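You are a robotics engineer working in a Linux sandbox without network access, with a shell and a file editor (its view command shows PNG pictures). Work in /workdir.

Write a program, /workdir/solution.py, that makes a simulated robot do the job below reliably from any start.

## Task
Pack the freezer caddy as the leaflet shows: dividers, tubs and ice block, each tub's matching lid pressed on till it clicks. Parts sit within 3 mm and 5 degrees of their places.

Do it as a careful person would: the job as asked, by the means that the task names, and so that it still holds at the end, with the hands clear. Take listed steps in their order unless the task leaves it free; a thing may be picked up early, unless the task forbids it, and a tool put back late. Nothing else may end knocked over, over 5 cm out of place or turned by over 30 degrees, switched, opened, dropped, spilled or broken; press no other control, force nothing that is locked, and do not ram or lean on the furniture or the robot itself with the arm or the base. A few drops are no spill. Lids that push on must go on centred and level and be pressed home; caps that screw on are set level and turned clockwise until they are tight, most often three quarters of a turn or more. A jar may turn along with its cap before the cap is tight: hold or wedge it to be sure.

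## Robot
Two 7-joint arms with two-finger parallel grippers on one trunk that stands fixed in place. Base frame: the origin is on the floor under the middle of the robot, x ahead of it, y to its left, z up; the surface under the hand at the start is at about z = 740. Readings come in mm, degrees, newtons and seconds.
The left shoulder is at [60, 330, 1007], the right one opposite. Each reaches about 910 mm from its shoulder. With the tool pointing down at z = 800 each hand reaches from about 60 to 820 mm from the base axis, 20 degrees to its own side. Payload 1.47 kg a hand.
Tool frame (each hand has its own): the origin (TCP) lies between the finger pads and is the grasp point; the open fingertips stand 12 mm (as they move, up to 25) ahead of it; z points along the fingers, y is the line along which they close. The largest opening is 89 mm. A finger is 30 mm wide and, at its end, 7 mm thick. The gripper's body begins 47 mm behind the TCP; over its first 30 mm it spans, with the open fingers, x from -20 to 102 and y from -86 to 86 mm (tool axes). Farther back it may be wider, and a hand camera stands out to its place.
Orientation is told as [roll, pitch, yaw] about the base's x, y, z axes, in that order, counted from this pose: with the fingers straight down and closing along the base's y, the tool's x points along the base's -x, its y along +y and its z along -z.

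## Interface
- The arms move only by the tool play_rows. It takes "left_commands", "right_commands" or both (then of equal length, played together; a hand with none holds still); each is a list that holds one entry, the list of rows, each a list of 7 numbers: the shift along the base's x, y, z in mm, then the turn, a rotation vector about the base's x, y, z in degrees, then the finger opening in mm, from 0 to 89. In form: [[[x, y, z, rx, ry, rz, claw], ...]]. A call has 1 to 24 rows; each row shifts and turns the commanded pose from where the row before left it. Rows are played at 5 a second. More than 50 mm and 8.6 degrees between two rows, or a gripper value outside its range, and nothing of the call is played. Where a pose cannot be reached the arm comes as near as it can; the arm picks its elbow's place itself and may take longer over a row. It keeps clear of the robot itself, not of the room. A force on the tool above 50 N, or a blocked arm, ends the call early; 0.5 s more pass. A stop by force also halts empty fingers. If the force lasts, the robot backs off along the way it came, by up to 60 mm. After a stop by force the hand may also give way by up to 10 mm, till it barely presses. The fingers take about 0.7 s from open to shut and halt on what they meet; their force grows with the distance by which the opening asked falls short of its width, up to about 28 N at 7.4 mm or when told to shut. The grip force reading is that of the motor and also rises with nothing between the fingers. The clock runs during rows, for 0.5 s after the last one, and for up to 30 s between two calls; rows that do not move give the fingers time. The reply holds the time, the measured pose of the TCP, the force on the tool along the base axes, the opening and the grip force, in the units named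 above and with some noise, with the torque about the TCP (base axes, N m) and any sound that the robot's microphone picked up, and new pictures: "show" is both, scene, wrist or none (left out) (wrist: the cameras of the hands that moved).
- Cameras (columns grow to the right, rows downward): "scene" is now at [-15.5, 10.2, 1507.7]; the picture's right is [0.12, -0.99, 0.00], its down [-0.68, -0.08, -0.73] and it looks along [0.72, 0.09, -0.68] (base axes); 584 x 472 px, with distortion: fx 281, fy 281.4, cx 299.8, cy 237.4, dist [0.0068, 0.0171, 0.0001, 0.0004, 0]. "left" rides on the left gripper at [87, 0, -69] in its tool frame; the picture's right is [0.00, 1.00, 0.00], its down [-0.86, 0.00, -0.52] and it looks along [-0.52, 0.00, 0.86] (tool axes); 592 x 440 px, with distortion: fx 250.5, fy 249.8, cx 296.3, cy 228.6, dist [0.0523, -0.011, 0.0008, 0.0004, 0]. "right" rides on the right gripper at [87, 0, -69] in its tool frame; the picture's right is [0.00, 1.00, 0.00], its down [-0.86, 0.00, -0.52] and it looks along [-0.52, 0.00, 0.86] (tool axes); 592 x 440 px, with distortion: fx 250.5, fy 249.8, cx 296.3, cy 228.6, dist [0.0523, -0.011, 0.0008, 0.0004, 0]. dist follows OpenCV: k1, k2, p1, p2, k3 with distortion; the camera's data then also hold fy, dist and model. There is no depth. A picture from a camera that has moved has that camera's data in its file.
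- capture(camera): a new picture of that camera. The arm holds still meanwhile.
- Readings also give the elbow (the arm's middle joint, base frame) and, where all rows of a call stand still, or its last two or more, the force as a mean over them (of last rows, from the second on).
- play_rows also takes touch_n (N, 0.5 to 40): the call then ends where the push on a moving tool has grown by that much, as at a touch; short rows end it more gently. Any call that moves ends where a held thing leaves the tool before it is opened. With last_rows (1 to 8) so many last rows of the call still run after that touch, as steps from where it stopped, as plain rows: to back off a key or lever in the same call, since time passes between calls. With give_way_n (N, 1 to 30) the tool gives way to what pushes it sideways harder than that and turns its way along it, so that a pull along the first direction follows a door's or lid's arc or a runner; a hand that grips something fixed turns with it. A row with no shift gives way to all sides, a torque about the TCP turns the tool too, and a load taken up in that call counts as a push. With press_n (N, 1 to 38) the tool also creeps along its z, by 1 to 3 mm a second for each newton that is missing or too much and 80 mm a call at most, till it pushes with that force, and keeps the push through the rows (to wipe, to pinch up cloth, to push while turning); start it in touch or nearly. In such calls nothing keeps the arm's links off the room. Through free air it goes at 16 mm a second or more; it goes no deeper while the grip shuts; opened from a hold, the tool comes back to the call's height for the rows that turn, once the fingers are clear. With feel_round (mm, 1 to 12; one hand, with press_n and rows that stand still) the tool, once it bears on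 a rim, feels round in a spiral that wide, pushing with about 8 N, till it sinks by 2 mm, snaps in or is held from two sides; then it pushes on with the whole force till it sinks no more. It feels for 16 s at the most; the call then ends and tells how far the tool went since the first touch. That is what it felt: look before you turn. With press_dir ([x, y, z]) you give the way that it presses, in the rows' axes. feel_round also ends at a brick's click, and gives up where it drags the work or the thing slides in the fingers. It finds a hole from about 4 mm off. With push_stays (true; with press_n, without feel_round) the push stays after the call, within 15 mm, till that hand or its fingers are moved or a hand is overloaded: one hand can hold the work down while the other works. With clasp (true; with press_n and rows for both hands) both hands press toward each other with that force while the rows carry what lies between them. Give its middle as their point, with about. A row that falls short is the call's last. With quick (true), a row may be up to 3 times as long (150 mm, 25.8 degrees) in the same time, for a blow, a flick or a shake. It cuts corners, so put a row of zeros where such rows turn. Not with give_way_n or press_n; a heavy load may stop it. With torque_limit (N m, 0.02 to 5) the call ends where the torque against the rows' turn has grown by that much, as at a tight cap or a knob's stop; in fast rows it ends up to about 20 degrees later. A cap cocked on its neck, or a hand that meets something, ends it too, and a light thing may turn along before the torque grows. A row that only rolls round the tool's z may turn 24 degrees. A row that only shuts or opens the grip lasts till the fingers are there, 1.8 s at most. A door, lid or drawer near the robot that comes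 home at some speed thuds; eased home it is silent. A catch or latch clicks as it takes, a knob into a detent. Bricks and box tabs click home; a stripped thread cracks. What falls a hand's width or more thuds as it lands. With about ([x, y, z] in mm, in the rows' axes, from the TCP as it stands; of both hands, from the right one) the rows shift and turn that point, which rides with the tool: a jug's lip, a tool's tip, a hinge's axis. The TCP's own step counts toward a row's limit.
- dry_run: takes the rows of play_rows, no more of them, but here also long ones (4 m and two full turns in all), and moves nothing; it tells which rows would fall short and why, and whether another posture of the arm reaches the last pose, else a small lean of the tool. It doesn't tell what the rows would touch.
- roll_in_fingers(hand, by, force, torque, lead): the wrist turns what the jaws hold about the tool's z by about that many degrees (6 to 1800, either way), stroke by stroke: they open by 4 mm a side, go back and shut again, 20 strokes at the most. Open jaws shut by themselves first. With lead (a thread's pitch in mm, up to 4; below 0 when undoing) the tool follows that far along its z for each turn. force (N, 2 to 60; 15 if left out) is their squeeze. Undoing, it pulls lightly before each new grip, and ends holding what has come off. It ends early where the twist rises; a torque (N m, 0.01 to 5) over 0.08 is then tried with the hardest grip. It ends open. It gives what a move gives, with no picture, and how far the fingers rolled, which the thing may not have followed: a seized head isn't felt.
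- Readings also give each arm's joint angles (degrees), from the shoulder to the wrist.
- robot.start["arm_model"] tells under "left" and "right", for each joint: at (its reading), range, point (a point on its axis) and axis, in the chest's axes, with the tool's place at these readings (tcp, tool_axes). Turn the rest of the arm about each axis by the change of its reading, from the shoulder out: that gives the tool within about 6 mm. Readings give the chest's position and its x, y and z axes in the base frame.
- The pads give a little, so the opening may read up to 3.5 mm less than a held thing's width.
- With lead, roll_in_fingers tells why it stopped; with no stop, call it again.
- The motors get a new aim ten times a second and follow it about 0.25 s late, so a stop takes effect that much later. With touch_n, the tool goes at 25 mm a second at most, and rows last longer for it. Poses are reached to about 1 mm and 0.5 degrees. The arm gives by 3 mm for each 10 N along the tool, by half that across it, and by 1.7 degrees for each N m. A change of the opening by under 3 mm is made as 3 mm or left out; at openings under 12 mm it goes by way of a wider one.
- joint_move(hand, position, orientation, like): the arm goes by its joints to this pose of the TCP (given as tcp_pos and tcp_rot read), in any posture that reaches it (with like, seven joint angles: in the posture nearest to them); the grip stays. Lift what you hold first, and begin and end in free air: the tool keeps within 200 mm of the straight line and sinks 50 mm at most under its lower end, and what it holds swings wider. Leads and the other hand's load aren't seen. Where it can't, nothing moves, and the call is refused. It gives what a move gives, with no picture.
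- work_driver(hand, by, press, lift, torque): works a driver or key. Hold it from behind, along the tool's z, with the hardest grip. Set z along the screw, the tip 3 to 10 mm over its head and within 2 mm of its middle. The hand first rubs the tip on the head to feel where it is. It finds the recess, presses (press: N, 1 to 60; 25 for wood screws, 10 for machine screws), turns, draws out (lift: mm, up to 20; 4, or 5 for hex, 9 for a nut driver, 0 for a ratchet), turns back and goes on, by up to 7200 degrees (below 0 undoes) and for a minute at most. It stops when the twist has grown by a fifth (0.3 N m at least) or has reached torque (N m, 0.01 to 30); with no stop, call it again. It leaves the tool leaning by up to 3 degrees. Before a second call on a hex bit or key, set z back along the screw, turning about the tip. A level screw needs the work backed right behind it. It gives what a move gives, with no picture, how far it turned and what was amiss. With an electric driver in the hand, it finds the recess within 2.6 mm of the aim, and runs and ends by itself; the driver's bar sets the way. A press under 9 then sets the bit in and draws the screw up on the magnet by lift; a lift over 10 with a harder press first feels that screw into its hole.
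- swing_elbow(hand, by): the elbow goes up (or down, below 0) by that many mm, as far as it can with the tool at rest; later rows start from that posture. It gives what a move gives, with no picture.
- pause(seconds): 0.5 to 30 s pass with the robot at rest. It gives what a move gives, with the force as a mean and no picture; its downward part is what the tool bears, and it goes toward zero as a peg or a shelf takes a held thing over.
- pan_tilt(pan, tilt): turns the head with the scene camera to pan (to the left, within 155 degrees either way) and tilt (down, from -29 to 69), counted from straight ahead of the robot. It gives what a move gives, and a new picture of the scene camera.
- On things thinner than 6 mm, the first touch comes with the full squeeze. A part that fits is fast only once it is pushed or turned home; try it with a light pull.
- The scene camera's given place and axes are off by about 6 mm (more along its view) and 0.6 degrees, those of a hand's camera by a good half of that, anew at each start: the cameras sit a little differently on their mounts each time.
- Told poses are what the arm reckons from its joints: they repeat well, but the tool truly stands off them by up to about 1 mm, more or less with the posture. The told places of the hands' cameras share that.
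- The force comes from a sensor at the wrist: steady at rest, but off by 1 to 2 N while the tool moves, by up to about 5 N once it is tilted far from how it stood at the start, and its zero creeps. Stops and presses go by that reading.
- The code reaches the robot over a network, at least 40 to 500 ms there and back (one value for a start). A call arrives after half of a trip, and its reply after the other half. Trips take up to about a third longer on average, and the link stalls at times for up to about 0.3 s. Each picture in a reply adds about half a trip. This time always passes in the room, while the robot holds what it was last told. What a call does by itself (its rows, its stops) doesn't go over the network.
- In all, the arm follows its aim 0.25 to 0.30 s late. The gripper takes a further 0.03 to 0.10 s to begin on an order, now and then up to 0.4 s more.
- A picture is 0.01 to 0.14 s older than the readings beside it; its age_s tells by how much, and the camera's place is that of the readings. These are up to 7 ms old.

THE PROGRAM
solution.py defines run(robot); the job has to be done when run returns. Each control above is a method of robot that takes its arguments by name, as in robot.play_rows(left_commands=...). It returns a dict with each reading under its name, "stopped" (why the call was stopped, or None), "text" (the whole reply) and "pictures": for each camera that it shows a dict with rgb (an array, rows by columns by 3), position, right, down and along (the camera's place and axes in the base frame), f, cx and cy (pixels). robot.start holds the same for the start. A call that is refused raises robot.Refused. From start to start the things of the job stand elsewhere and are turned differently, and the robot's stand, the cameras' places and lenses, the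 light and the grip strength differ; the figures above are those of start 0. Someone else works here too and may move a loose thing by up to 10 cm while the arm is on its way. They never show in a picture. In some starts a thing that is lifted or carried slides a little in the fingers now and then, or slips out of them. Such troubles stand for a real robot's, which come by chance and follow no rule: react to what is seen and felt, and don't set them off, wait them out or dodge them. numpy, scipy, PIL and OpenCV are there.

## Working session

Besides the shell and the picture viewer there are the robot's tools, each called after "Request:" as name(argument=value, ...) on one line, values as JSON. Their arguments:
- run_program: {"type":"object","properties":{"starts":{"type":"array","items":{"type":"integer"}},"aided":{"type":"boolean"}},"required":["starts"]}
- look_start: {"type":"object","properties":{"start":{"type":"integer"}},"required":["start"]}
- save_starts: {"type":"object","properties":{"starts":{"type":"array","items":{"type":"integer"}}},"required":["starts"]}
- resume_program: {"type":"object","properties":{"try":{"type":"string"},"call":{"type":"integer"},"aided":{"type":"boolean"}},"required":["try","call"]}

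Start 0 reads:
time: 0.0
left_tcp_pos: [449.9, 286.0, 1086.7]
left_tcp_rot: [0.0, 0.0, 0.1]
left_ft_force: [0.0, 0.0, 0.0]
left_torque: [0.0, 0.0, 0.0]
left_finger_gap: 88.9
left_grasp_force: 0.0
left_joint angles: [64.0, -26.0, -45.1, 113.7, -18.1, 85.5, -156.6]
left_elbow: [52.0, 432.1, 1287.0]
right_tcp_pos: [440.7, -143.7, 1059.9]
right_tcp_rot: [0.1, -0.1, -0.1]
right_ft_force: [0.0, 0.0, 0.0]
right_torque: [0.0, 0.0, 0.0]
right_finger_gap: 88.9
right_grasp_force: 0.0
right_joint angles: [87.0, -19.4, -52.0, 113.0, -15.5, 79.5, -140.4]
right_elbow: [98.1, -399.2, 1294.0]
chest position: [-0.2, -0.1, 1006.9]
chest axes: [[1.0, 0.0004, 0.0], [-0.0004, 1.0, 0.0], [0.0, 0.0, 1.0]]
head pan, tilt: [6.7, 43.1]
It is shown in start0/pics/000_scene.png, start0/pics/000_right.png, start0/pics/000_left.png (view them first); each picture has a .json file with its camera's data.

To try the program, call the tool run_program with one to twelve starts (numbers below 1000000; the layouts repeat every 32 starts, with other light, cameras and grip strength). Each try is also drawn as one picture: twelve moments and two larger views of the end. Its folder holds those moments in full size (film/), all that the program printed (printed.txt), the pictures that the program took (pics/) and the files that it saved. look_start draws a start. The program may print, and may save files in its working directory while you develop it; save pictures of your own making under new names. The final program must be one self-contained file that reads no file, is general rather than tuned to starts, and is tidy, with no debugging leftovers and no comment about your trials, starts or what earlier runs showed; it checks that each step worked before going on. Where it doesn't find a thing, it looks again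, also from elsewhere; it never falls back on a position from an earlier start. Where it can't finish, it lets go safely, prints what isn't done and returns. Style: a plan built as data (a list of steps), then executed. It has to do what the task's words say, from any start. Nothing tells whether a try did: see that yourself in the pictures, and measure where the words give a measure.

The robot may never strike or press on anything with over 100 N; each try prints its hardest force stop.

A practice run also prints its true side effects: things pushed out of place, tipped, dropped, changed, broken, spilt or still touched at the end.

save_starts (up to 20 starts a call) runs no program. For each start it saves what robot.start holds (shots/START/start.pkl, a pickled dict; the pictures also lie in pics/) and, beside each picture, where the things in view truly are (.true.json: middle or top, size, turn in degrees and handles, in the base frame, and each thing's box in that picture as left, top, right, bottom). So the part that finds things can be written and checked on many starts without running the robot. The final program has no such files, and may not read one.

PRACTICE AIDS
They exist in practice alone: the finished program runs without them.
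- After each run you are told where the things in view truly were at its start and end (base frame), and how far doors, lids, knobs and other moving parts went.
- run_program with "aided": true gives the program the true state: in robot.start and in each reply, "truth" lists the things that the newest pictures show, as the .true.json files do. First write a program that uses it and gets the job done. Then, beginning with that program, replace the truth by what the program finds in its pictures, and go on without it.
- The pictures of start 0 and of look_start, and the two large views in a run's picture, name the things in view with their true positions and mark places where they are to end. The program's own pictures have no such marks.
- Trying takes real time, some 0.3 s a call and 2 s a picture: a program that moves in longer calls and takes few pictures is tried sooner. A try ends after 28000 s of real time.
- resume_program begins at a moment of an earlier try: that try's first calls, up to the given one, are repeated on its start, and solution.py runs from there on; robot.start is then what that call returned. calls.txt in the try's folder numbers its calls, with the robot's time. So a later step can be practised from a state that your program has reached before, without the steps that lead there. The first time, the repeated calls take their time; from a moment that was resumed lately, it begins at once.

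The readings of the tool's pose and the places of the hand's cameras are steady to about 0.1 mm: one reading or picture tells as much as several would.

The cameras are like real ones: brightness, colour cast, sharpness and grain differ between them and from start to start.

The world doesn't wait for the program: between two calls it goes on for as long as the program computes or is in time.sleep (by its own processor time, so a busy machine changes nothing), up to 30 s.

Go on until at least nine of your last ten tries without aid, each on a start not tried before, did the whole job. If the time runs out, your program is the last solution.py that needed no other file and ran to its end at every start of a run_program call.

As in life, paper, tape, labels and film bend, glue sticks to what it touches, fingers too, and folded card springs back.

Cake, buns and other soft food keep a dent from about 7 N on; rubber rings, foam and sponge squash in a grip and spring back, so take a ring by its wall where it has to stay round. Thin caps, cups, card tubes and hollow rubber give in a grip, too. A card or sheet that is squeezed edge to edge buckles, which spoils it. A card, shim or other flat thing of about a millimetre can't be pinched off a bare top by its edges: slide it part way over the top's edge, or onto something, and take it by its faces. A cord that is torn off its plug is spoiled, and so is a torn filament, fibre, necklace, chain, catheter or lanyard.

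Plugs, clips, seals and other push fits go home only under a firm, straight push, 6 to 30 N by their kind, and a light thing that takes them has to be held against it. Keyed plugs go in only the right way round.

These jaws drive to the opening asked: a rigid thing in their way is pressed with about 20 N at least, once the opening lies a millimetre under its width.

```bash
cd /workdir; ls -laR . | head -50; cat start0/pics/*.json; nproc; free -g; python3 -V; python3 -c "import cv2, scipy, numpy; print(cv2.__version__, scipy.__version__, numpy.__version__)"
```

```text
.:
total 16
drwxr-xr-x  4 agent agent 4096 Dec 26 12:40 .
drwxr-xr-x 22 root  root  4096 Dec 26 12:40 ..
drwxr-xr-x  2 agent agent 4096 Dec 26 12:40 pics
drwxr-xr-x  3 agent agent 4096 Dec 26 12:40 start0

./pics:
total 8
drwxr-xr-x 2 agent agent 4096 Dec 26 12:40 .
drwxr-xr-x 4 agent agent 4096 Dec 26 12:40 ..

./start0:
total 12
drwxr-xr-x 3 agent agent 4096 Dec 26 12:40 .
drwxr-xr-x 4 agent agent 4096 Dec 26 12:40 ..
drwxr-xr-x 2 agent agent 4096 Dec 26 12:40 pics

./start0/pics:
total 1044
drwxr-xr-x 2 agent agent   4096 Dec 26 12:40 .
drwxr-xr-x 3 agent agent   4096 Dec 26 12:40 ..
-rw-r--r-- 1 agent agent    272 Jan  1  1970 000_left.json
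-rw-r--r-- 1 agent agent 326700 Jan  1  1970 000_left.png
-rw-r--r-- 1 agent agent    267 Jan  1  1970 000_right.json
-rw-r--r-- 1 agent agent 354468 Jan  1  1970 000_right.png
-rw-r--r-- 1 agent agent    269 Jan  1  1970 000_scene.json
-rw-r--r-- 1 agent agent 361283 Jan  1  1970 000_scene.png
{"position": [362.7, 285.2, 1154.7], "right": [-0.0008, 1.0, -0.0007], "down": [0.8558, 0.0011, 0.5172], "along": [0.5172, -0.0002, -0.8558], "f": 250.5, "cx": 296.3, "cy": 228.6, "fy": 249.8, "dist": [0.0523, -0.011, 0.0008, 0.0004, 0], "model": "radial", "age_s": 0.067}{"position": [354.7, -142.5, 1128.0], "right": [0.0014, 1.0, 0.0009], "down": [0.8548, -0.0017, 0.519], "along": [0.519, -0.0, -0.8548], "f": 250.5, "cx": 296.3, "cy": 228.6, "fy": 249.8, "dist": [0.0523, -0.011, 0.0008, 0.0004, 0], "model": "radial", "age_s": 0.091}{"position": [-15.5, 10.2, 1507.7], "right": [0.1169, -0.9931, 0.0], "down": [-0.6788, -0.0799, -0.73], "along": [0.725, 0.0853, -0.6835], "f": 281.0, "cx": 299.8, "cy": 237.4, "fy": 281.4, "dist": [0.0068, 0.0171, 0.0001, 0.0004, 0], "model": "radial", "age_s": 0.069}2
               total        used        free      shared  buff/cache   available
Mem:               3           0           3           0           0           3
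Swap:              0           0           0
Python 3.13.15
4.12.0 1.16.1 2.3.5
```

View /workdir/start0/pics/000_scene.png

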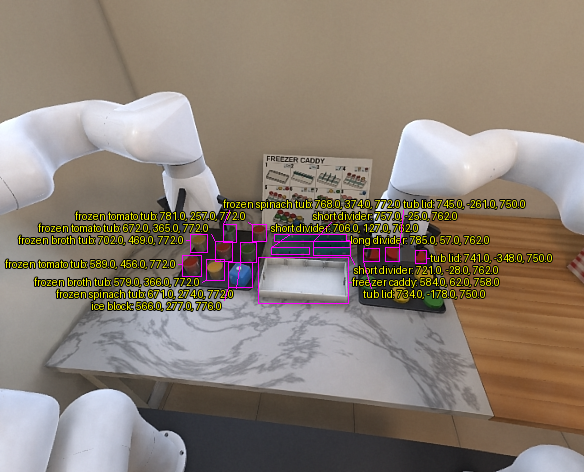

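View /workdir/start0/pics/000_right.png

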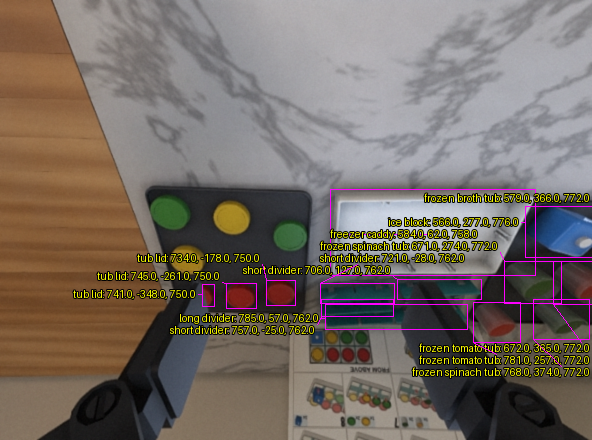

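View /workdir/start0/pics/000_left.png

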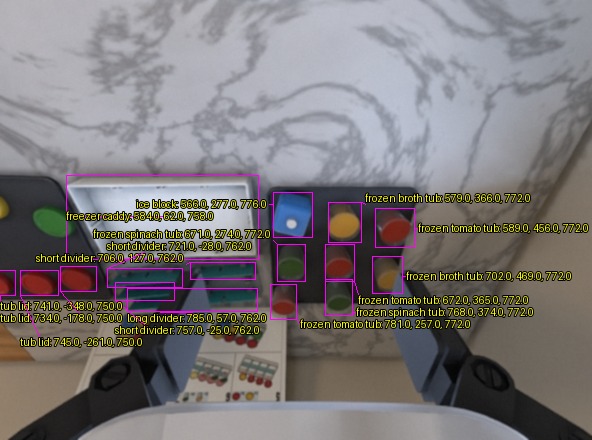

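Request:
save_starts(starts=[0,1,2,3,4,5,6,7,8,9,10,11,12,13,14,15])

```text
shots/0: start.pkl, pics/000_scene.true.json, pics/000_right.true.json, pics/000_left.true.json
shots/1: start.pkl, pics/000_scene.true.json, pics/000_right.true.json, pics/000_left.true.json
shots/2: start.pkl, pics/000_scene.true.json, pics/000_right.true.json, pics/000_left.true.json
shots/3: start.pkl, pics/000_scene.true.json, pics/000_right.true.json, pics/000_left.true.json
shots/4: start.pkl, pics/000_scene.true.json, pics/000_right.true.json, pics/000_left.true.json
shots/5: start.pkl, pics/000_scene.true.json, pics/000_right.true.json, pics/000_left.true.json
shots/6: start.pkl, pics/000_scene.true.json, pics/000_right.true.json, pics/000_left.true.json
shots/7: start.pkl, pics/000_scene.true.json, pics/000_right.true.json, pics/000_left.true.json
shots/8: start.pkl, pics/000_scene.true.json, pics/000_right.true.json, pics/000_left.true.json
shots/9: start.pkl, pics/000_scene.true.json, pics/000_right.true.json, pics/000_left.true.json
shots/10: start.pkl, pics/000_scene.true.json, pics/000_right.true.json, pics/000_left.true.json
shots/11: start.pkl, pics/000_scene.true.json, pics/000_right.true.json, pics/000_left.true.json
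shots/12: start.pkl, pics/000_scene.true.json, pics/000_right.true.json, pics/000_left.true.json
shots/13: start.pkl, pics/000_scene.true.json, pics/000_right.true.json, pics/000_left.true.json
shots/14: start.pkl, pics/000_scene.true.json, pics/000_right.true.json, pics/000_left.true.json
shots/15: start.pkl, pics/000_scene.true.json, pics/000_right.true.json, pics/000_left.true.json
```

Request:
save_starts(starts=[16,17,18,19,20,21,22,23,24,25,26,27,28,29,30,31])

```text
shots/16: start.pkl, pics/000_scene.true.json, pics/000_right.true.json, pics/000_left.true.json
shots/17: start.pkl, pics/000_scene.true.json, pics/000_right.true.json, pics/000_left.true.json
shots/18: start.pkl, pics/000_scene.true.json, pics/000_right.true.json, pics/000_left.true.json
shots/19: start.pkl, pics/000_scene.true.json, pics/000_right.true.json, pics/000_left.true.json
shots/20: start.pkl, pics/000_scene.true.json, pics/000_right.true.json, pics/000_left.true.json
shots/21: start.pkl, pics/000_scene.true.json, pics/000_right.true.json, pics/000_left.true.json
shots/22: start.pkl, pics/000_scene.true.json, pics/000_right.true.json, pics/000_left.true.json
shots/23: start.pkl, pics/000_scene.true.json, pics/000_right.true.json, pics/000_left.true.json
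shots/24: start.pkl, pics/000_scene.true.json, pics/000_right.true.json, pics/000_left.true.json
shots/25: start.pkl, pics/000_scene.true.json, pics/000_right.true.json, pics/000_left.true.json
shots/26: start.pkl, pics/000_scene.true.json, pics/000_right.true.json, pics/000_left.true.json
shots/27: start.pkl, pics/000_scene.true.json, pics/000_right.true.json, pics/000_left.true.json
shots/28: start.pkl, pics/000_scene.true.json, pics/000_right.true.json, pics/000_left.true.json
shots/29: start.pkl, pics/000_scene.true.json, pics/000_right.true.json, pics/000_left.true.json
shots/30: start.pkl, pics/000_scene.true.json, pics/000_right.true.json, pics/000_left.true.json
shots/31: start.pkl, pics/000_scene.true.json, pics/000_right.true.json, pics/000_left.true.json
```

```bash
cd /workdir; ls -la shots/0 shots/0/pics; cat shots/0/pics/000_scene.true.json; echo; python3 -c "
import pickle
d=pickle.load(open('shots/0/start.pkl','rb'))
for k,v in d.items():
    if k=='pictures':
        for c,p in v.items():
            print(c,{kk:(vv if kk!='rgb' else vv.shape) for kk,vv in p.items()})
    else: print(k,repr(v))
"
```

```text
shots/0:
total 2352
drwxr-xr-x  3 agent agent    4096 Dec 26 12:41 .
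drwxr-xr-x 34 agent agent    4096 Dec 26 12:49 ..
drwxr-xr-x  2 agent agent    4096 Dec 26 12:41 pics
-rw-r--r--  1 agent agent 2394827 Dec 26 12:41 start.pkl

shots/0/pics:
total 1028
drwxr-xr-x 2 agent agent   4096 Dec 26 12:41 .
drwxr-xr-x 3 agent agent   4096 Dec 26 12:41 ..
-rw-r--r-- 1 agent agent    272 Jan  1  1970 000_left.json
-rw-r--r-- 1 agent agent 311881 Jan  1  1970 000_left.png
-rw-r--r-- 1 agent agent   2776 Jan  1  1970 000_left.true.json
-rw-r--r-- 1 agent agent    267 Jan  1  1970 000_right.json
-rw-r--r-- 1 agent agent 347179 Jan  1  1970 000_right.png
-rw-r--r-- 1 agent agent   2724 Jan  1  1970 000_right.true.json
-rw-r--r-- 1 agent agent    269 Jan  1  1970 000_scene.json
-rw-r--r-- 1 agent agent 354835 Jan  1  1970 000_scene.png
-rw-r--r-- 1 agent agent   2782 Jan  1  1970 000_scene.true.json
{"time_s": 0.0, "things": [{"name": "freezer caddy", "centre": [584.0, 62.0, 758.0], "size": [288.0, 148.0, 36.0], "yaw": -89.0, "tilt": 0, "foot_top_z": [740.0, 776.0], "box": [258, 257, 348, 303]}, {"name": "long divider", "centre": [785.0, 57.0, 762.0], "size": [279.0, 4.0, 36.0], "yaw": -84.0, "tilt": 0, "foot_top_z": [744.0, 780.0], "box": [274, 234, 346, 241]}, {"name": "short divider", "centre": [706.0, 127.0, 762.0], "size": [139.0, 4.0, 36.0], "yaw": -84.0, "tilt": 0, "foot_top_z": [744.0, 780.0], "box": [271, 247, 309, 254]}, {"name": "short divider", "centre": [721.0, -28.0, 762.0], "size": [139.0, 4.0, 36.0], "yaw": -84.0, "tilt": 0, "foot_top_z": [744.0, 780.0], "box": [313, 247, 350, 255]}, {"name": "short divider", "centre": [757.0, -25.0, 762.0], "size": [139.0, 4.0, 36.0], "yaw": -84.0, "tilt": 0, "foot_top_z": [744.0, 780.0], "box": [313, 241, 350, 247]}, {"name": "frozen tomato tub", "centre": [672.0, 365.0, 772.0], "size": [54.0, 54.0, 56.0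], "yaw": -90.0, "tilt": 0, "foot_top_z": [744.0, 800.0], "box": [215, 241, 232, 261]}, {"name": "frozen tomato tub", "centre": [589.0, 456.0, 772.0], "size": [54.0, 54.0, 56.0], "yaw": 0.0, "tilt": 0, "foot_top_z": [744.0, 800.0], "box": [182, 255, 201, 276]}, {"name": "frozen tomato tub", "centre": [781.0, 257.0, 772.0], "size": [54.0, 54.0, 56.0], "yaw": 4.0, "tilt": 0, "foot_top_z": [744.0, 800.0], "box": [252, 224, 266, 241]}, {"name": "frozen broth tub", "centre": [579.0, 366.0, 772.0], "size": [54.0, 54.0, 56.0], "yaw": -90.0, "tilt": 0, "foot_top_z": [744.0, 800.0], "box": [206, 259, 224, 280]}, {"name": "frozen spinach tub", "centre": [671.0, 274.0, 772.0], "size": [54.0, 54.0, 56.0], "yaw": -90.0, "tilt": 0, "foot_top_z": [744.0, 800.0], "box": [240, 242, 256, 262]}, {"name": "frozen spinach tub", "centre": [768.0, 374.0, 772.0], "size": [54.0, 54.0, 56.0], "yaw": 65.0, "tilt": 0, "foot_top_z": [744.0, 800.0], "box": [223, 224, 236, 242]}, {"name": "frozen broth tub", "centre": [702.0, 469.0, 772.0], "size": [54.0, 54.0, 56.0], "yaw": -119.0, "tilt": 0, "foot_top_z": [744.0, 800.0], "box": [190, 234, 207, 252]}, {"name": "ice block", "centre": [566.0, 277.0, 776.0], "size": [56.0, 56.0, 65.0], "yaw": -16.0, "tilt": 0, "foot_top_z": [744.0, 809.0], "box": [228, 262, 252, 287]}, {"name": "tub lid", "centre": [741.0, -348.0, 750.0], "size": [60.0, 60.0, 12.0], "yaw": -60.0, "tilt": 0, "foot_top_z": [744.0, 756.0], "box": [415, 250, 426, 263]}, {"name": "tub lid", "centre": [734.0, -178.0, 750.0], "size": [60.0, 60.0, 12.0], "yaw": 27.0, "tilt": 0, "foot_top_z": [744.0, 756.0], "box": [363, 248, 379, 261]}, {"name": "tub lid", "centre": [745.0, -261.0, 750.0], "size": [60.0, 60.0, 12.0], "yaw": -91.0, "tilt": 0, "foot_top_z": [744.0, 756.0], "box": [385, 247, 399,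 261]}]}
stopped None
text 'time: 0.0\nleft_tcp_pos: [449.9, 286.0, 1086.7]\nleft_tcp_rot: [0.0, 0.0, 0.1]\nleft_ft_force: [0.0, 0.0, 0.0]\nleft_torque: [0.0, 0.0, 0.0]\nleft_finger_gap: 88.9\nleft_grasp_force: 0.0\nleft_joint angles: [64.0, -26.0, -45.1, 113.7, -18.1, 85.5, -156.6]\nleft_elbow: [52.0, 432.1, 1287.0]\nright_tcp_pos: [440.7, -143.7, 1059.9]\nright_tcp_rot: [0.1, -0.1, -0.1]\nright_ft_force: [0.0, 0.0, 0.0]\nright_torque: [0.0, 0.0, 0.0]\nright_finger_gap: 88.9\nright_grasp_force: 0.0\nright_joint angles: [87.0, -19.4, -52.0, 113.0, -15.5, 79.5, -140.4]\nright_elbow: [98.1, -399.2, 1294.0]\nchest position: [-0.2, -0.1, 1006.9]\nchest axes: [[1.0, 0.0004, 0.0], [-0.0004, 1.0, 0.0], [0.0, 0.0, 1.0]]\nhead pan, tilt: [6.7, 43.1]'
time 0.0
left_tcp_pos [449.9, 286.0, 1086.7]
left_tcp_rot [0.0, 0.0, 0.1]
left_ft_force [0.0, 0.0, 0.0]
left_torque [0.0, 0.0, 0.0]
left_finger_gap 88.9
left_grasp_force 0.0
left_joint angles [64.0, -26.0, -45.1, 113.7, -18.1, 85.5, -156.6]
left_elbow [52.0, 432.1, 1287.0]
right_tcp_pos [440.7, -143.7, 1059.9]
right_tcp_rot [0.1, -0.1, -0.1]
right_ft_force [0.0, 0.0, 0.0]
right_torque [0.0, 0.0, 0.0]
right_finger_gap 88.9
right_grasp_force 0.0
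right_joint angles [87.0, -19.4, -52.0, 113.0, -15.5, 79.5, -140.4]
right_elbow [98.1, -399.2, 1294.0]
chest position [-0.2, -0.1, 1006.9]
chest axes [[1.0, 0.0004, 0.0], [-0.0004, 1.0, 0.0], [0.0, 0.0, 1.0]]
head pan, tilt [6.7, 43.1]
scene {'position': array([ -15.5,   10.2, 1507.7]), 'right': array([ 0.1169, -0.9931,  0.    ]), 'down': array([-0.6788, -0.0799, -0.73  ]), 'along': array([ 0.725 ,  0.0853, -0.6835]), 'f': 281.0, 'cx': 299.8, 'cy': 237.4, 'fy': 281.4, 'dist': array([0.0068, 0.0171, 0.0001, 0.0004, 0.    ]), 'model': 'radial', 'age_s': 0.069, 'rgb': (472, 584, 3)}
right {'position': array([ 354.7, -142.5, 1128. ]), 'right': array([1.4e-03, 1.0e+00, 9.0e-04]), 'down': array([ 0.8548, -0.0017,  0.519 ]), 'along': array([ 0.519 , -0.    , -0.8548]), 'f': 250.5, 'cx': 296.3, 'cy': 228.6, 'fy': 249.8, 'dist': array([ 0.0523, -0.011 ,  0.0008,  0.0004,  0.    ]), 'model': 'radial', 'age_s': 0.091, 'rgb': (440, 592, 3)}
left {'position': array([ 362.7,  285.2, 1154.7]), 'right': array([-8.e-04,  1.e+00, -7.e-04]), 'down': array([0.8558, 0.0011, 0.5172]), 'along': array([ 5.172e-01, -2.000e-04, -8.558e-01]), 'f': 250.5, 'cx': 296.3, 'cy': 228.6, 'fy': 249.8, 'dist': array([ 0.0523, -0.011 ,  0.0008,  0.0004,  0.    ]), 'model': 'radial', 'age_s': 0.067, 'rgb': (440, 592, 3)}
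arm_model {'left': {'at': [64.03, -25.95, -45.15, 113.66, -18.12, 85.48, -156.58], 'range': [[-175.0, 175.0], [-116.0, 118.0], [-175.0, 175.0], [-3.0, 181.0], [-175.0, 175.0], [-95.0, 178.0], [-175.0, 175.0]], 'point': [[60.0, 330.0, 0.0], [60.0, 330.0, 0.0], [3.9, 445.3, 263.5], [51.9, 431.6, 279.7], [380.1, 315.9, 326.3], [380.1, 315.9, 326.3], [449.9, 285.7, 229.4]], 'axis': [[0.0, 0.0, -1.0], [0.899, 0.4379, 0.0], [0.1916, -0.3935, -0.8991], [0.355, 0.8819, -0.3103], [-0.915, 0.3958, 0.0782], [0.397, 0.9178, -0.0002], [-0.0006, 0.0004, 1.0]], 'slides': [False, False, False, False, False, False, False], 'tcp': [450.0, 285.7, 79.6], 'tool_axes': [[-1.0, -0.0005, -0.0006], [-0.0005, 1.0, -0.0004], [0.0006, -0.0004, -1.0]]}, 'right': {'at': [86.96, -19.45, -51.97, 112.97, -15.49, 79.51, -140.41], 'range': [[-175.0, 175.0], [-116.0, 118.0], [-175.0, 175.0], [-3.0, 181.0], [-175.0, 175.0], [-95.0, 178.0], [-175.0, 175.0]], 'point': [[60.0, -330.0, 0.0], [60.0, -330.0, 0.0], [54.8, -427.4, 276.3], [97.7, -399.1, 287.1], [381.3, -192.4, 299.2], [381.3, -192.4, 299.2], [440.2, -144.0, 202.4]], 'axis': [[0.0, 0.0, 1.0], [-0.9986, 0.0531, 0.0], [-0.0177, -0.3324, 0.943], [-0.5757, 0.7744, 0.2622], [0.7595, 0.6253, -0.1792], [-0.6357, 0.772, -0.0005], [0.0025, 0.0015, -1.0]], 'slides': [False, False, False, False, False, False, False], 'tcp': [440.6, -143.7, 52.6], 'tool_axes': [[-1.0, 0.0021, -0.0025], [0.0021, 1.0, 0.0015], [0.0025, 0.0015, -1.0]]}}
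```

```bash
cd /workdir; mkdir -p view; cat > tools.py <<'E'
import pickle, json, numpy as np, cv2
def load(s): return pickle.load(open(f'/workdir/shots/{s}/start.pkl','rb'))
def truth(s):
    out=[]
    for c in ['scene','left','right']:
        for t in json.load(open(f'/workdir/shots/{s}/pics/000_{c}.true.json'))['things']:
            if not any(o['name']==t['name'] and o['centre']==t['centre'] for o in out): out.append(t)
    return out
def save(name,rgb): cv2.imwrite(f'/workdir/view/{name}.png',cv2.cvtColor(np.ascontiguousarray(rgb),cv2.COLOR_RGB2BGR))
def up(im,k): return cv2.resize(im,None,fx=k,fy=k,interpolation=cv2.INTER_CUBIC)
E
python3 -c "
from tools import *
d=load(0)
save('a',up(d['pictures']['scene']['rgb'][140:330,165:460],5))
save('b',up(d['pictures']['right']['rgb'][170:440,120:592],3))
save('c',up(d['pictures']['left']['rgb'][160:420,0:450],3))
for s in range(32):
    T=truth(s); d=load(s)
    print(s,d['left_tcp_pos'],d['right_tcp_pos'],d['left_tcp_rot'],d['chest position'])
    from collections import Counter
    print('   ',dict(Counter(t['name'] for t in T)))
    for t in T:
        if t['name'] in('freezer caddy','long divider','ice block'): print('     ',t['name'],t['centre'],t['size'],t['yaw'])
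"
```

```text
0 [449.9, 286.0, 1086.7] [440.7, -143.7, 1059.9] [0.0, 0.0, 0.1] [-0.2, -0.1, 1006.9]
    {'freezer caddy': 1, 'long divider': 1, 'short divider': 3, 'frozen tomato tub': 3, 'frozen broth tub': 2, 'frozen spinach tub': 2, 'ice block': 1, 'tub lid': 3}
      freezer caddy [584.0, 62.0, 758.0] [288.0, 148.0, 36.0] -89.0
      long divider [785.0, 57.0, 762.0] [279.0, 4.0, 36.0] -84.0
      ice block [566.0, 277.0, 776.0] [56.0, 56.0, 65.0] -16.0
1 [439.8, 144.4, 1033.3] [448.5, -280.7, 1026.9] [0.0, 0.0, 0.1] [0.1, -0.0, 1007.1]
    {'freezer caddy': 1, 'long divider': 1, 'short divider': 3, 'frozen tomato tub': 3, 'frozen broth tub': 2, 'frozen spinach tub': 2, 'ice block': 1, 'tub lid': 3}
      freezer caddy [567.0, -40.0, 758.0] [288.0, 148.0, 36.0] -83.0
      long divider [791.0, -43.0, 762.0] [279.0, 4.0, 36.0] -91.0
      ice block [574.0, 182.0, 776.0] [56.0, 56.0, 65.0] -90.0
2 [420.6, 338.1, 1018.2] [457.9, -67.9, 1022.8] [0.1, 0.1, 0.1] [0.1, -0.1, 1007.0]
    {'freezer caddy': 1, 'long divider': 1, 'short divider': 3, 'frozen tomato tub': 3, 'frozen broth tub': 2, 'frozen spinach tub': 2, 'ice block': 1, 'tub lid': 3}
      freezer caddy [527.0, 95.0, 758.0] [288.0, 148.0, 36.0] 170.0
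      long divider [796.0, 100.0, 762.0] [279.0, 4.0, 36.0] -90.0
      ice block [567.0, 321.0, 776.0] [56.0, 56.0, 65.0] -90.0
3 [562.3, 341.8, 997.8] [442.4, -135.8, 1045.7] [0.0, 0.0, 0.1] [0.1, 0.1, 1007.2]
    {'freezer caddy': 1, 'long divider': 1, 'short divider': 3, 'frozen tomato tub': 3, 'frozen broth tub': 2, 'frozen spinach tub': 2, 'ice block': 1, 'tub lid': 3}
      freezer caddy [543.0, 56.0, 758.0] [288.0, 148.0, 36.0] -82.0
      long divider [781.0, 50.0, 762.0] [279.0, 4.0, 36.0] -94.0
      ice block [567.0, 271.0, 776.0] [56.0, 56.0, 65.0] -90.0
4 [467.9, 341.2, 1029.8] [497.1, -108.9, 999.6] [0.1, -0.1, 0.0] [0.1, -0.0, 1007.0]
    {'freezer caddy': 1, 'long divider': 1, 'short divider': 3, 'frozen tomato tub': 3, 'frozen broth tub': 2, 'frozen spinach tub': 2, 'ice block': 1, 'tub lid': 3}
      freezer caddy [587.0, 159.0, 758.0] [288.0, 148.0, 36.0] -95.0
      long divider [784.0, 139.0, 762.0] [279.0, 4.0, 36.0] -90.0
      ice block [575.0, 380.0, 776.0] [56.0, 56.0, 65.0] -90.0
5 [271.3, 533.7, 1090.0] [487.1, -203.7, 988.8] [0.0, 0.0, 0.0] [-0.1, -0.0, 1007.1]
    {'freezer caddy': 1, 'long divider': 1, 'short divider': 3, 'frozen tomato tub': 3, 'frozen broth tub': 2, 'frozen spinach tub': 2, 'ice block': 1, 'tub lid': 3}
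      freezer caddy [585.0, 1.0, 758.0] [288.0, 148.0, 36.0] -92.0
      long divider [792.0, 1.0, 762.0] [279.0, 4.0, 36.0] -94.0
      ice block [567.0, 235.0, 776.0] [56.0, 56.0, 65.0] 21.0
6 [537.6, 316.0, 1029.4] [434.4, -160.1, 1046.6] [0.0, 0.0, 0.1] [-0.1, -0.0, 1006.9]
    {'freezer caddy': 1, 'long divider': 1, 'short divider': 3, 'frozen tomato tub': 3, 'frozen broth tub': 2, 'frozen spinach tub': 2, 'ice block': 1, 'tub lid': 3}
      freezer caddy [519.0, 46.0, 758.0] [288.0, 148.0, 36.0] -100.0
      long divider [735.0, 36.0, 762.0] [279.0, 4.0, 36.0] -91.0
      ice block [524.0, 261.0, 776.0] [56.0, 56.0, 65.0] -89.0
7 [420.7, 192.8, 1062.5] [428.5, -174.8, 1016.3] [0.0, 0.0, 0.1] [0.1, -0.0, 1007.0]
    {'freezer caddy': 1, 'long divider': 1, 'short divider': 3, 'frozen tomato tub': 3, 'frozen broth tub': 2, 'frozen spinach tub': 2, 'ice block': 1, 'tub lid': 3}
      freezer caddy [489.0, 5.0, 758.0] [288.0, 148.0, 36.0] -81.0
      long divider [740.0, 4.0, 762.0] [279.0, 4.0, 36.0] -94.0
      ice block [515.0, 255.0, 776.0] [56.0, 56.0, 65.0] -177.0
8 [481.1, 232.1, 989.9] [596.8, -237.4, 984.4] [0.0, -0.1, 0.0] [0.2, -0.0, 1006.9]
    {'freezer caddy': 1, 'long divider': 1, 'short divider': 3, 'frozen tomato tub': 3, 'frozen broth tub': 2, 'frozen spinach tub': 2, 'ice block': 1, 'tub lid': 3}
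      freezer caddy [523.0, 9.0, 758.0] [288.0, 148.0, 36.0] 107.0
      long divider [788.0, -10.0, 762.0] [279.0, 4.0, 36.0] -95.0
      ice block [556.0, 279.0, 776.0] [56.0, 56.0, 65.0] 1.0
9 [453.7, 275.5, 1071.4] [375.5, -110.7, 1082.4] [0.0, 0.0, 0.0] [0.1, -0.1, 1007.0]
    {'freezer caddy': 1, 'long divider': 1, 'short divider': 3, 'frozen tomato tub': 3, 'frozen broth tub': 2, 'frozen spinach tub': 2, 'ice block': 1, 'tub lid': 3}
      freezer caddy [553.0, 100.0, 758.0] [288.0, 148.0, 36.0] -89.0
      long divider [746.0, 100.0, 762.0] [279.0, 4.0, 36.0] -90.0
      ice block [561.0, 356.0, 776.0] [56.0, 56.0, 65.0] 73.0
10 [385.3, 256.1, 1089.4] [456.0, -81.2, 1047.1] [0.0, -0.1, 0.1] [-0.2, -0.0, 1007.1]
    {'freezer caddy': 1, 'long divider': 1, 'short divider': 3, 'frozen tomato tub': 3, 'frozen broth tub': 2, 'frozen spinach tub': 2, 'ice block': 1, 'tub lid': 3}
      freezer caddy [519.0, 154.0, 758.0] [288.0, 148.0, 36.0] -88.0
      long divider [735.0, 134.0, 762.0] [279.0, 4.0, 36.0] -92.0
      ice block [517.0, 371.0, 776.0] [56.0, 56.0, 65.0] -90.0
11 [448.6, 263.2, 1023.3] [432.0, -164.9, 999.9] [0.0, 0.0, 0.1] [-0.0, 0.0, 1007.1]
    {'freezer caddy': 1, 'long divider': 1, 'short divider': 3, 'frozen tomato tub': 3, 'frozen broth tub': 2, 'frozen spinach tub': 2, 'ice block': 1, 'tub lid': 3}
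      freezer caddy [524.0, 111.0, 758.0] [288.0, 148.0, 36.0] 175.0
      long divider [794.0, 41.0, 762.0] [279.0, 4.0, 36.0] -89.0
      ice block [563.0, 265.0, 776.0] [56.0, 56.0, 65.0] -91.0
12 [440.6, 141.5, 1018.7] [415.0, -205.2, 1086.2] [0.0, 0.0, 0.0] [0.1, -0.2, 1006.9]
    {'freezer caddy': 1, 'long divider': 1, 'short divider': 3, 'frozen tomato tub': 3, 'frozen broth tub': 2, 'frozen spinach tub': 2, 'ice block': 1, 'tub lid': 3}
      freezer caddy [529.0, -62.0, 758.0] [288.0, 148.0, 36.0] 155.0
      long divider [796.0, -50.0, 762.0] [279.0, 4.0, 36.0] -90.0
      ice block [548.0, 189.0, 776.0] [56.0, 56.0, 65.0] -3.0
13 [248.6, 683.3, 1088.9] [459.3, -56.7, 1032.1] [0.0, 0.0, 0.1] [-0.1, -0.0, 1007.0]
    {'freezer caddy': 1, 'long divider': 1, 'short divider': 3, 'frozen tomato tub': 3, 'frozen broth tub': 2, 'frozen spinach tub': 2, 'ice block': 1, 'tub lid': 3}
      freezer caddy [560.0, 170.0, 758.0] [288.0, 148.0, 36.0] -98.0
      long divider [796.0, 150.0, 762.0] [279.0, 4.0, 36.0] -90.0
      ice block [593.0, 420.0, 776.0] [56.0, 56.0, 65.0] 66.0
14 [433.4, 311.5, 1061.1] [449.0, -111.4, 1049.8] [0.0, 0.0, 0.0] [0.1, 0.0, 1007.1]
    {'freezer caddy': 1, 'long divider': 1, 'short divider': 3, 'frozen tomato tub': 3, 'frozen broth tub': 2, 'frozen spinach tub': 2, 'ice block': 1, 'tub lid': 3}
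      freezer caddy [479.0, 111.0, 758.0] [288.0, 148.0, 36.0] 169.0
      long divider [746.0, 100.0, 762.0] [279.0, 4.0, 36.0] -90.0
      ice block [525.0, 337.0, 776.0] [56.0, 56.0, 65.0] -91.0
15 [415.9, 203.0, 1090.2] [365.4, -138.5, 1076.9] [0.0, 0.0, 0.1] [-0.0, -0.1, 1007.1]
    {'freezer caddy': 1, 'long divider': 1, 'short divider': 3, 'frozen tomato tub': 3, 'frozen broth tub': 2, 'frozen spinach tub': 2, 'ice block': 1, 'tub lid': 3}
      freezer caddy [563.0, -15.0, 758.0] [288.0, 148.0, 36.0] -101.0
      long divider [796.0, 0.0, 762.0] [279.0, 4.0, 36.0] -90.0
      ice block [555.0, 231.0, 776.0] [56.0, 56.0, 65.0] 108.0
16 [415.8, 203.8, 1052.6] [441.9, -136.1, 1021.5] [0.0, 0.0, 0.1] [-0.0, 0.0, 1006.9]
    {'freezer caddy': 1, 'long divider': 1, 'short divider': 3, 'frozen tomato tub': 3, 'frozen broth tub': 2, 'frozen spinach tub': 2, 'ice block': 1, 'tub lid': 3}
      freezer caddy [553.0, 2.0, 758.0] [288.0, 148.0, 36.0] -87.0
      long divider [794.0, -14.0, 762.0] [279.0, 4.0, 36.0] -91.0
      ice block [572.0, 234.0, 776.0] [56.0, 56.0, 65.0] -84.0
17 [400.8, 231.3, 1073.0] [496.8, -113.4, 1010.4] [0.1, -0.1, 0.1] [-0.2, -0.0, 1007.2]
    {'freezer caddy': 1, 'long divider': 1, 'short divider': 3, 'frozen tomato tub': 3, 'frozen broth tub': 2, 'frozen spinach tub': 2, 'ice block': 1, 'tub lid': 3}
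      freezer caddy [522.0, 104.0, 758.0] [288.0, 148.0, 36.0] -87.0
      long divider [746.0, 100.0, 762.0] [279.0, 4.0, 36.0] -90.0
      ice block [513.0, 316.0, 776.0] [56.0, 56.0, 65.0] -89.0
18 [420.2, 195.5, 1078.7] [438.3, -149.0, 1024.9] [0.1, 0.0, 0.2] [0.0, 0.1, 1007.2]
    {'freezer caddy': 1, 'long divider': 1, 'short divider': 3, 'frozen tomato tub': 3, 'frozen broth tub': 2, 'frozen spinach tub': 2, 'ice block': 1, 'tub lid': 3}
      freezer caddy [571.0, -9.0, 758.0] [288.0, 148.0, 36.0] -101.0
      long divider [782.0, -9.0, 762.0] [279.0, 4.0, 36.0] -91.0
      ice block [569.0, 216.0, 776.0] [56.0, 56.0, 65.0] -88.0
19 [425.6, 181.8, 1061.5] [445.1, -126.8, 1039.7] [0.0, 0.0, 0.1] [0.0, -0.0, 1006.9]
    {'freezer caddy': 1, 'long divider': 1, 'short divider': 3, 'frozen tomato tub': 3, 'frozen broth tub': 2, 'frozen spinach tub': 2, 'ice block': 1, 'tub lid': 3}
      freezer caddy [523.0, 11.0, 758.0] [288.0, 148.0, 36.0] 173.0
      long divider [791.0, 4.0, 762.0] [279.0, 4.0, 36.0] -92.0
      ice block [576.0, 256.0, 776.0] [56.0, 56.0, 65.0] -55.0
20 [404.6, 224.4, 1037.9] [439.0, -147.6, 1061.8] [0.0, 0.0, 0.0] [-0.1, 0.0, 1007.1]
    {'freezer caddy': 1, 'long divider': 1, 'short divider': 3, 'frozen tomato tub': 3, 'frozen broth tub': 2, 'frozen spinach tub': 2, 'ice block': 1, 'tub lid': 3}
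      freezer caddy [612.0, 9.0, 758.0] [288.0, 148.0, 36.0] -92.0
      long divider [796.0, 0.0, 762.0] [279.0, 4.0, 36.0] -90.0
      ice block [570.0, 228.0, 776.0] [56.0, 56.0, 65.0] -87.0
21 [300.8, 650.0, 1066.9] [381.7, -85.8, 1060.1] [0.0, 0.0, 0.0] [-0.0, -0.0, 1006.9]
    {'freezer caddy': 1, 'long divider': 1, 'short divider': 3, 'frozen tomato tub': 3, 'frozen broth tub': 2, 'frozen spinach tub': 2, 'ice block': 1, 'tub lid': 3}
      freezer caddy [530.0, 89.0, 758.0] [288.0, 148.0, 36.0] 27.0
      long divider [796.0, 100.0, 762.0] [279.0, 4.0, 36.0] -90.0
      ice block [560.0, 339.0, 776.0] [56.0, 56.0, 65.0] -90.0
22 [368.0, 280.0, 1089.9] [441.7, -138.4, 1016.9] [0.1, 0.1, 0.2] [0.1, 0.1, 1006.9]
    {'freezer caddy': 1, 'long divider': 1, 'short divider': 3, 'frozen tomato tub': 3, 'frozen broth tub': 2, 'frozen spinach tub': 2, 'ice block': 1, 'tub lid': 3}
      freezer caddy [546.0, 106.0, 758.0] [288.0, 148.0, 36.0] -89.0
      long divider [743.0, 115.0, 762.0] [279.0, 4.0, 36.0] -89.0
      ice block [524.0, 327.0, 776.0] [56.0, 56.0, 65.0] -87.0
23 [479.1, 190.3, 982.5] [427.4, -176.7, 1073.5] [0.0, 0.0, 0.1] [0.0, -0.1, 1007.0]
    {'freezer caddy': 1, 'long divider': 1, 'short divider': 3, 'frozen tomato tub': 3, 'frozen broth tub': 2, 'frozen spinach tub': 2, 'ice block': 1, 'tub lid': 3}
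      freezer caddy [535.0, -41.0, 758.0] [288.0, 148.0, 36.0] 3.0
      long divider [796.0, 0.0, 762.0] [279.0, 4.0, 36.0] -90.0
      ice block [573.0, 229.0, 776.0] [56.0, 56.0, 65.0] -86.0
24 [379.8, 263.6, 1078.5] [451.0, -104.4, 1011.4] [0.0, 0.0, -0.1] [-0.0, -0.1, 1007.1]
    {'freezer caddy': 1, 'long divider': 1, 'short divider': 3, 'frozen tomato tub': 3, 'frozen broth tub': 2, 'frozen spinach tub': 2, 'ice block': 1, 'tub lid': 3}
      freezer caddy [480.0, 39.0, 758.0] [288.0, 148.0, 36.0] 0.0
      long divider [730.0, 112.0, 762.0] [279.0, 4.0, 36.0] -89.0
      ice block [530.0, 334.0, 776.0] [56.0, 56.0, 65.0] -89.0
25 [438.6, 148.3, 987.0] [393.1, -244.3, 1090.2] [-0.1, 0.0, 0.2] [-0.1, -0.0, 1007.1]
    {'freezer caddy': 1, 'long divider': 1, 'short divider': 3, 'frozen tomato tub': 3, 'frozen broth tub': 2, 'frozen spinach tub': 2, 'ice block': 1, 'tub lid': 3}
      freezer caddy [541.0, -57.0, 758.0] [288.0, 148.0, 36.0] -93.0
      long divider [737.0, -55.0, 762.0] [279.0, 4.0, 36.0] -91.0
      ice block [512.0, 166.0, 776.0] [56.0, 56.0, 65.0] -91.0
26 [411.8, 211.0, 1081.2] [439.0, -145.5, 1060.2] [0.0, 0.0, 0.0] [-0.1, 0.1, 1007.1]
    {'freezer caddy': 1, 'long divider': 1, 'short divider': 3, 'frozen tomato tub': 3, 'frozen broth tub': 2, 'frozen spinach tub': 2, 'ice block': 1, 'tub lid': 3}
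      freezer caddy [523.0, -4.0, 758.0] [288.0, 148.0, 36.0] 93.0
      long divider [787.0, 2.0, 762.0] [279.0, 4.0, 36.0] -87.0
      ice block [564.0, 256.0, 776.0] [56.0, 56.0, 65.0] -68.0
27 [546.3, 301.1, 983.3] [425.5, -182.5, 1003.0] [0.0, -0.1, 0.1] [-0.1, 0.1, 1006.9]
    {'freezer caddy': 1, 'long divider': 1, 'short divider': 3, 'frozen tomato tub': 3, 'frozen broth tub': 2, 'frozen spinach tub': 2, 'ice block': 1, 'tub lid': 3}
      freezer caddy [482.0, 4.0, 758.0] [288.0, 148.0, 36.0] 14.0
      long divider [746.0, 0.0, 762.0] [279.0, 4.0, 36.0] -90.0
      ice block [501.0, 250.0, 776.0] [56.0, 56.0, 65.0] -95.0
28 [378.1, 103.6, 1078.6] [402.2, -229.9, 1032.1] [0.0, -0.1, 0.1] [0.1, 0.1, 1006.9]
    {'freezer caddy': 1, 'long divider': 1, 'short divider': 3, 'frozen tomato tub': 3, 'frozen broth tub': 2, 'frozen spinach tub': 2, 'ice block': 1, 'tub lid': 3}
      freezer caddy [546.0, -61.0, 758.0] [288.0, 148.0, 36.0] -86.0
      long divider [791.0, -36.0, 762.0] [279.0, 4.0, 36.0] -92.0
      ice block [559.0, 199.0, 776.0] [56.0, 56.0, 65.0] -94.0
29 [512.3, 233.9, 986.9] [382.2, -87.8, 1066.2] [0.0, 0.0, 0.0] [-0.0, 0.0, 1007.0]
    {'freezer caddy': 1, 'long divider': 1, 'short divider': 3, 'frozen tomato tub': 3, 'frozen broth tub': 2, 'frozen spinach tub': 2, 'ice block': 1, 'tub lid': 3}
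      freezer caddy [582.0, 28.0, 758.0] [288.0, 148.0, 36.0] -93.0
      long divider [779.0, 38.0, 762.0] [279.0, 4.0, 36.0] -91.0
      ice block [567.0, 271.0, 776.0] [56.0, 56.0, 65.0] -90.0
30 [509.7, 359.5, 999.0] [453.8, -90.5, 1010.5] [0.0, 0.0, 0.1] [-0.1, 0.0, 1007.0]
    {'freezer caddy': 1, 'long divider': 1, 'short divider': 3, 'frozen tomato tub': 3, 'frozen broth tub': 2, 'frozen spinach tub': 2, 'ice block': 1, 'tub lid': 3}
      freezer caddy [518.0, 155.0, 758.0] [288.0, 148.0, 36.0] -101.0
      long divider [731.0, 145.0, 762.0] [279.0, 4.0, 36.0] -88.0
      ice block [517.0, 371.0, 776.0] [56.0, 56.0, 65.0] -90.0
31 [369.6, 129.1, 1073.2] [402.9, -227.3, 1089.6] [0.0, 0.0, 0.1] [0.1, -0.2, 1007.1]
    {'freezer caddy': 1, 'long divider': 1, 'short divider': 3, 'frozen tomato tub': 3, 'frozen broth tub': 2, 'frozen spinach tub': 2, 'ice block': 1, 'tub lid': 3}
      freezer caddy [517.0, -81.0, 758.0] [288.0, 148.0, 36.0] -89.0
      long divider [745.0, -40.0, 762.0] [279.0, 4.0, 36.0] -87.0
      ice block [522.0, 179.0, 776.0] [56.0, 56.0, 65.0] -84.0
```

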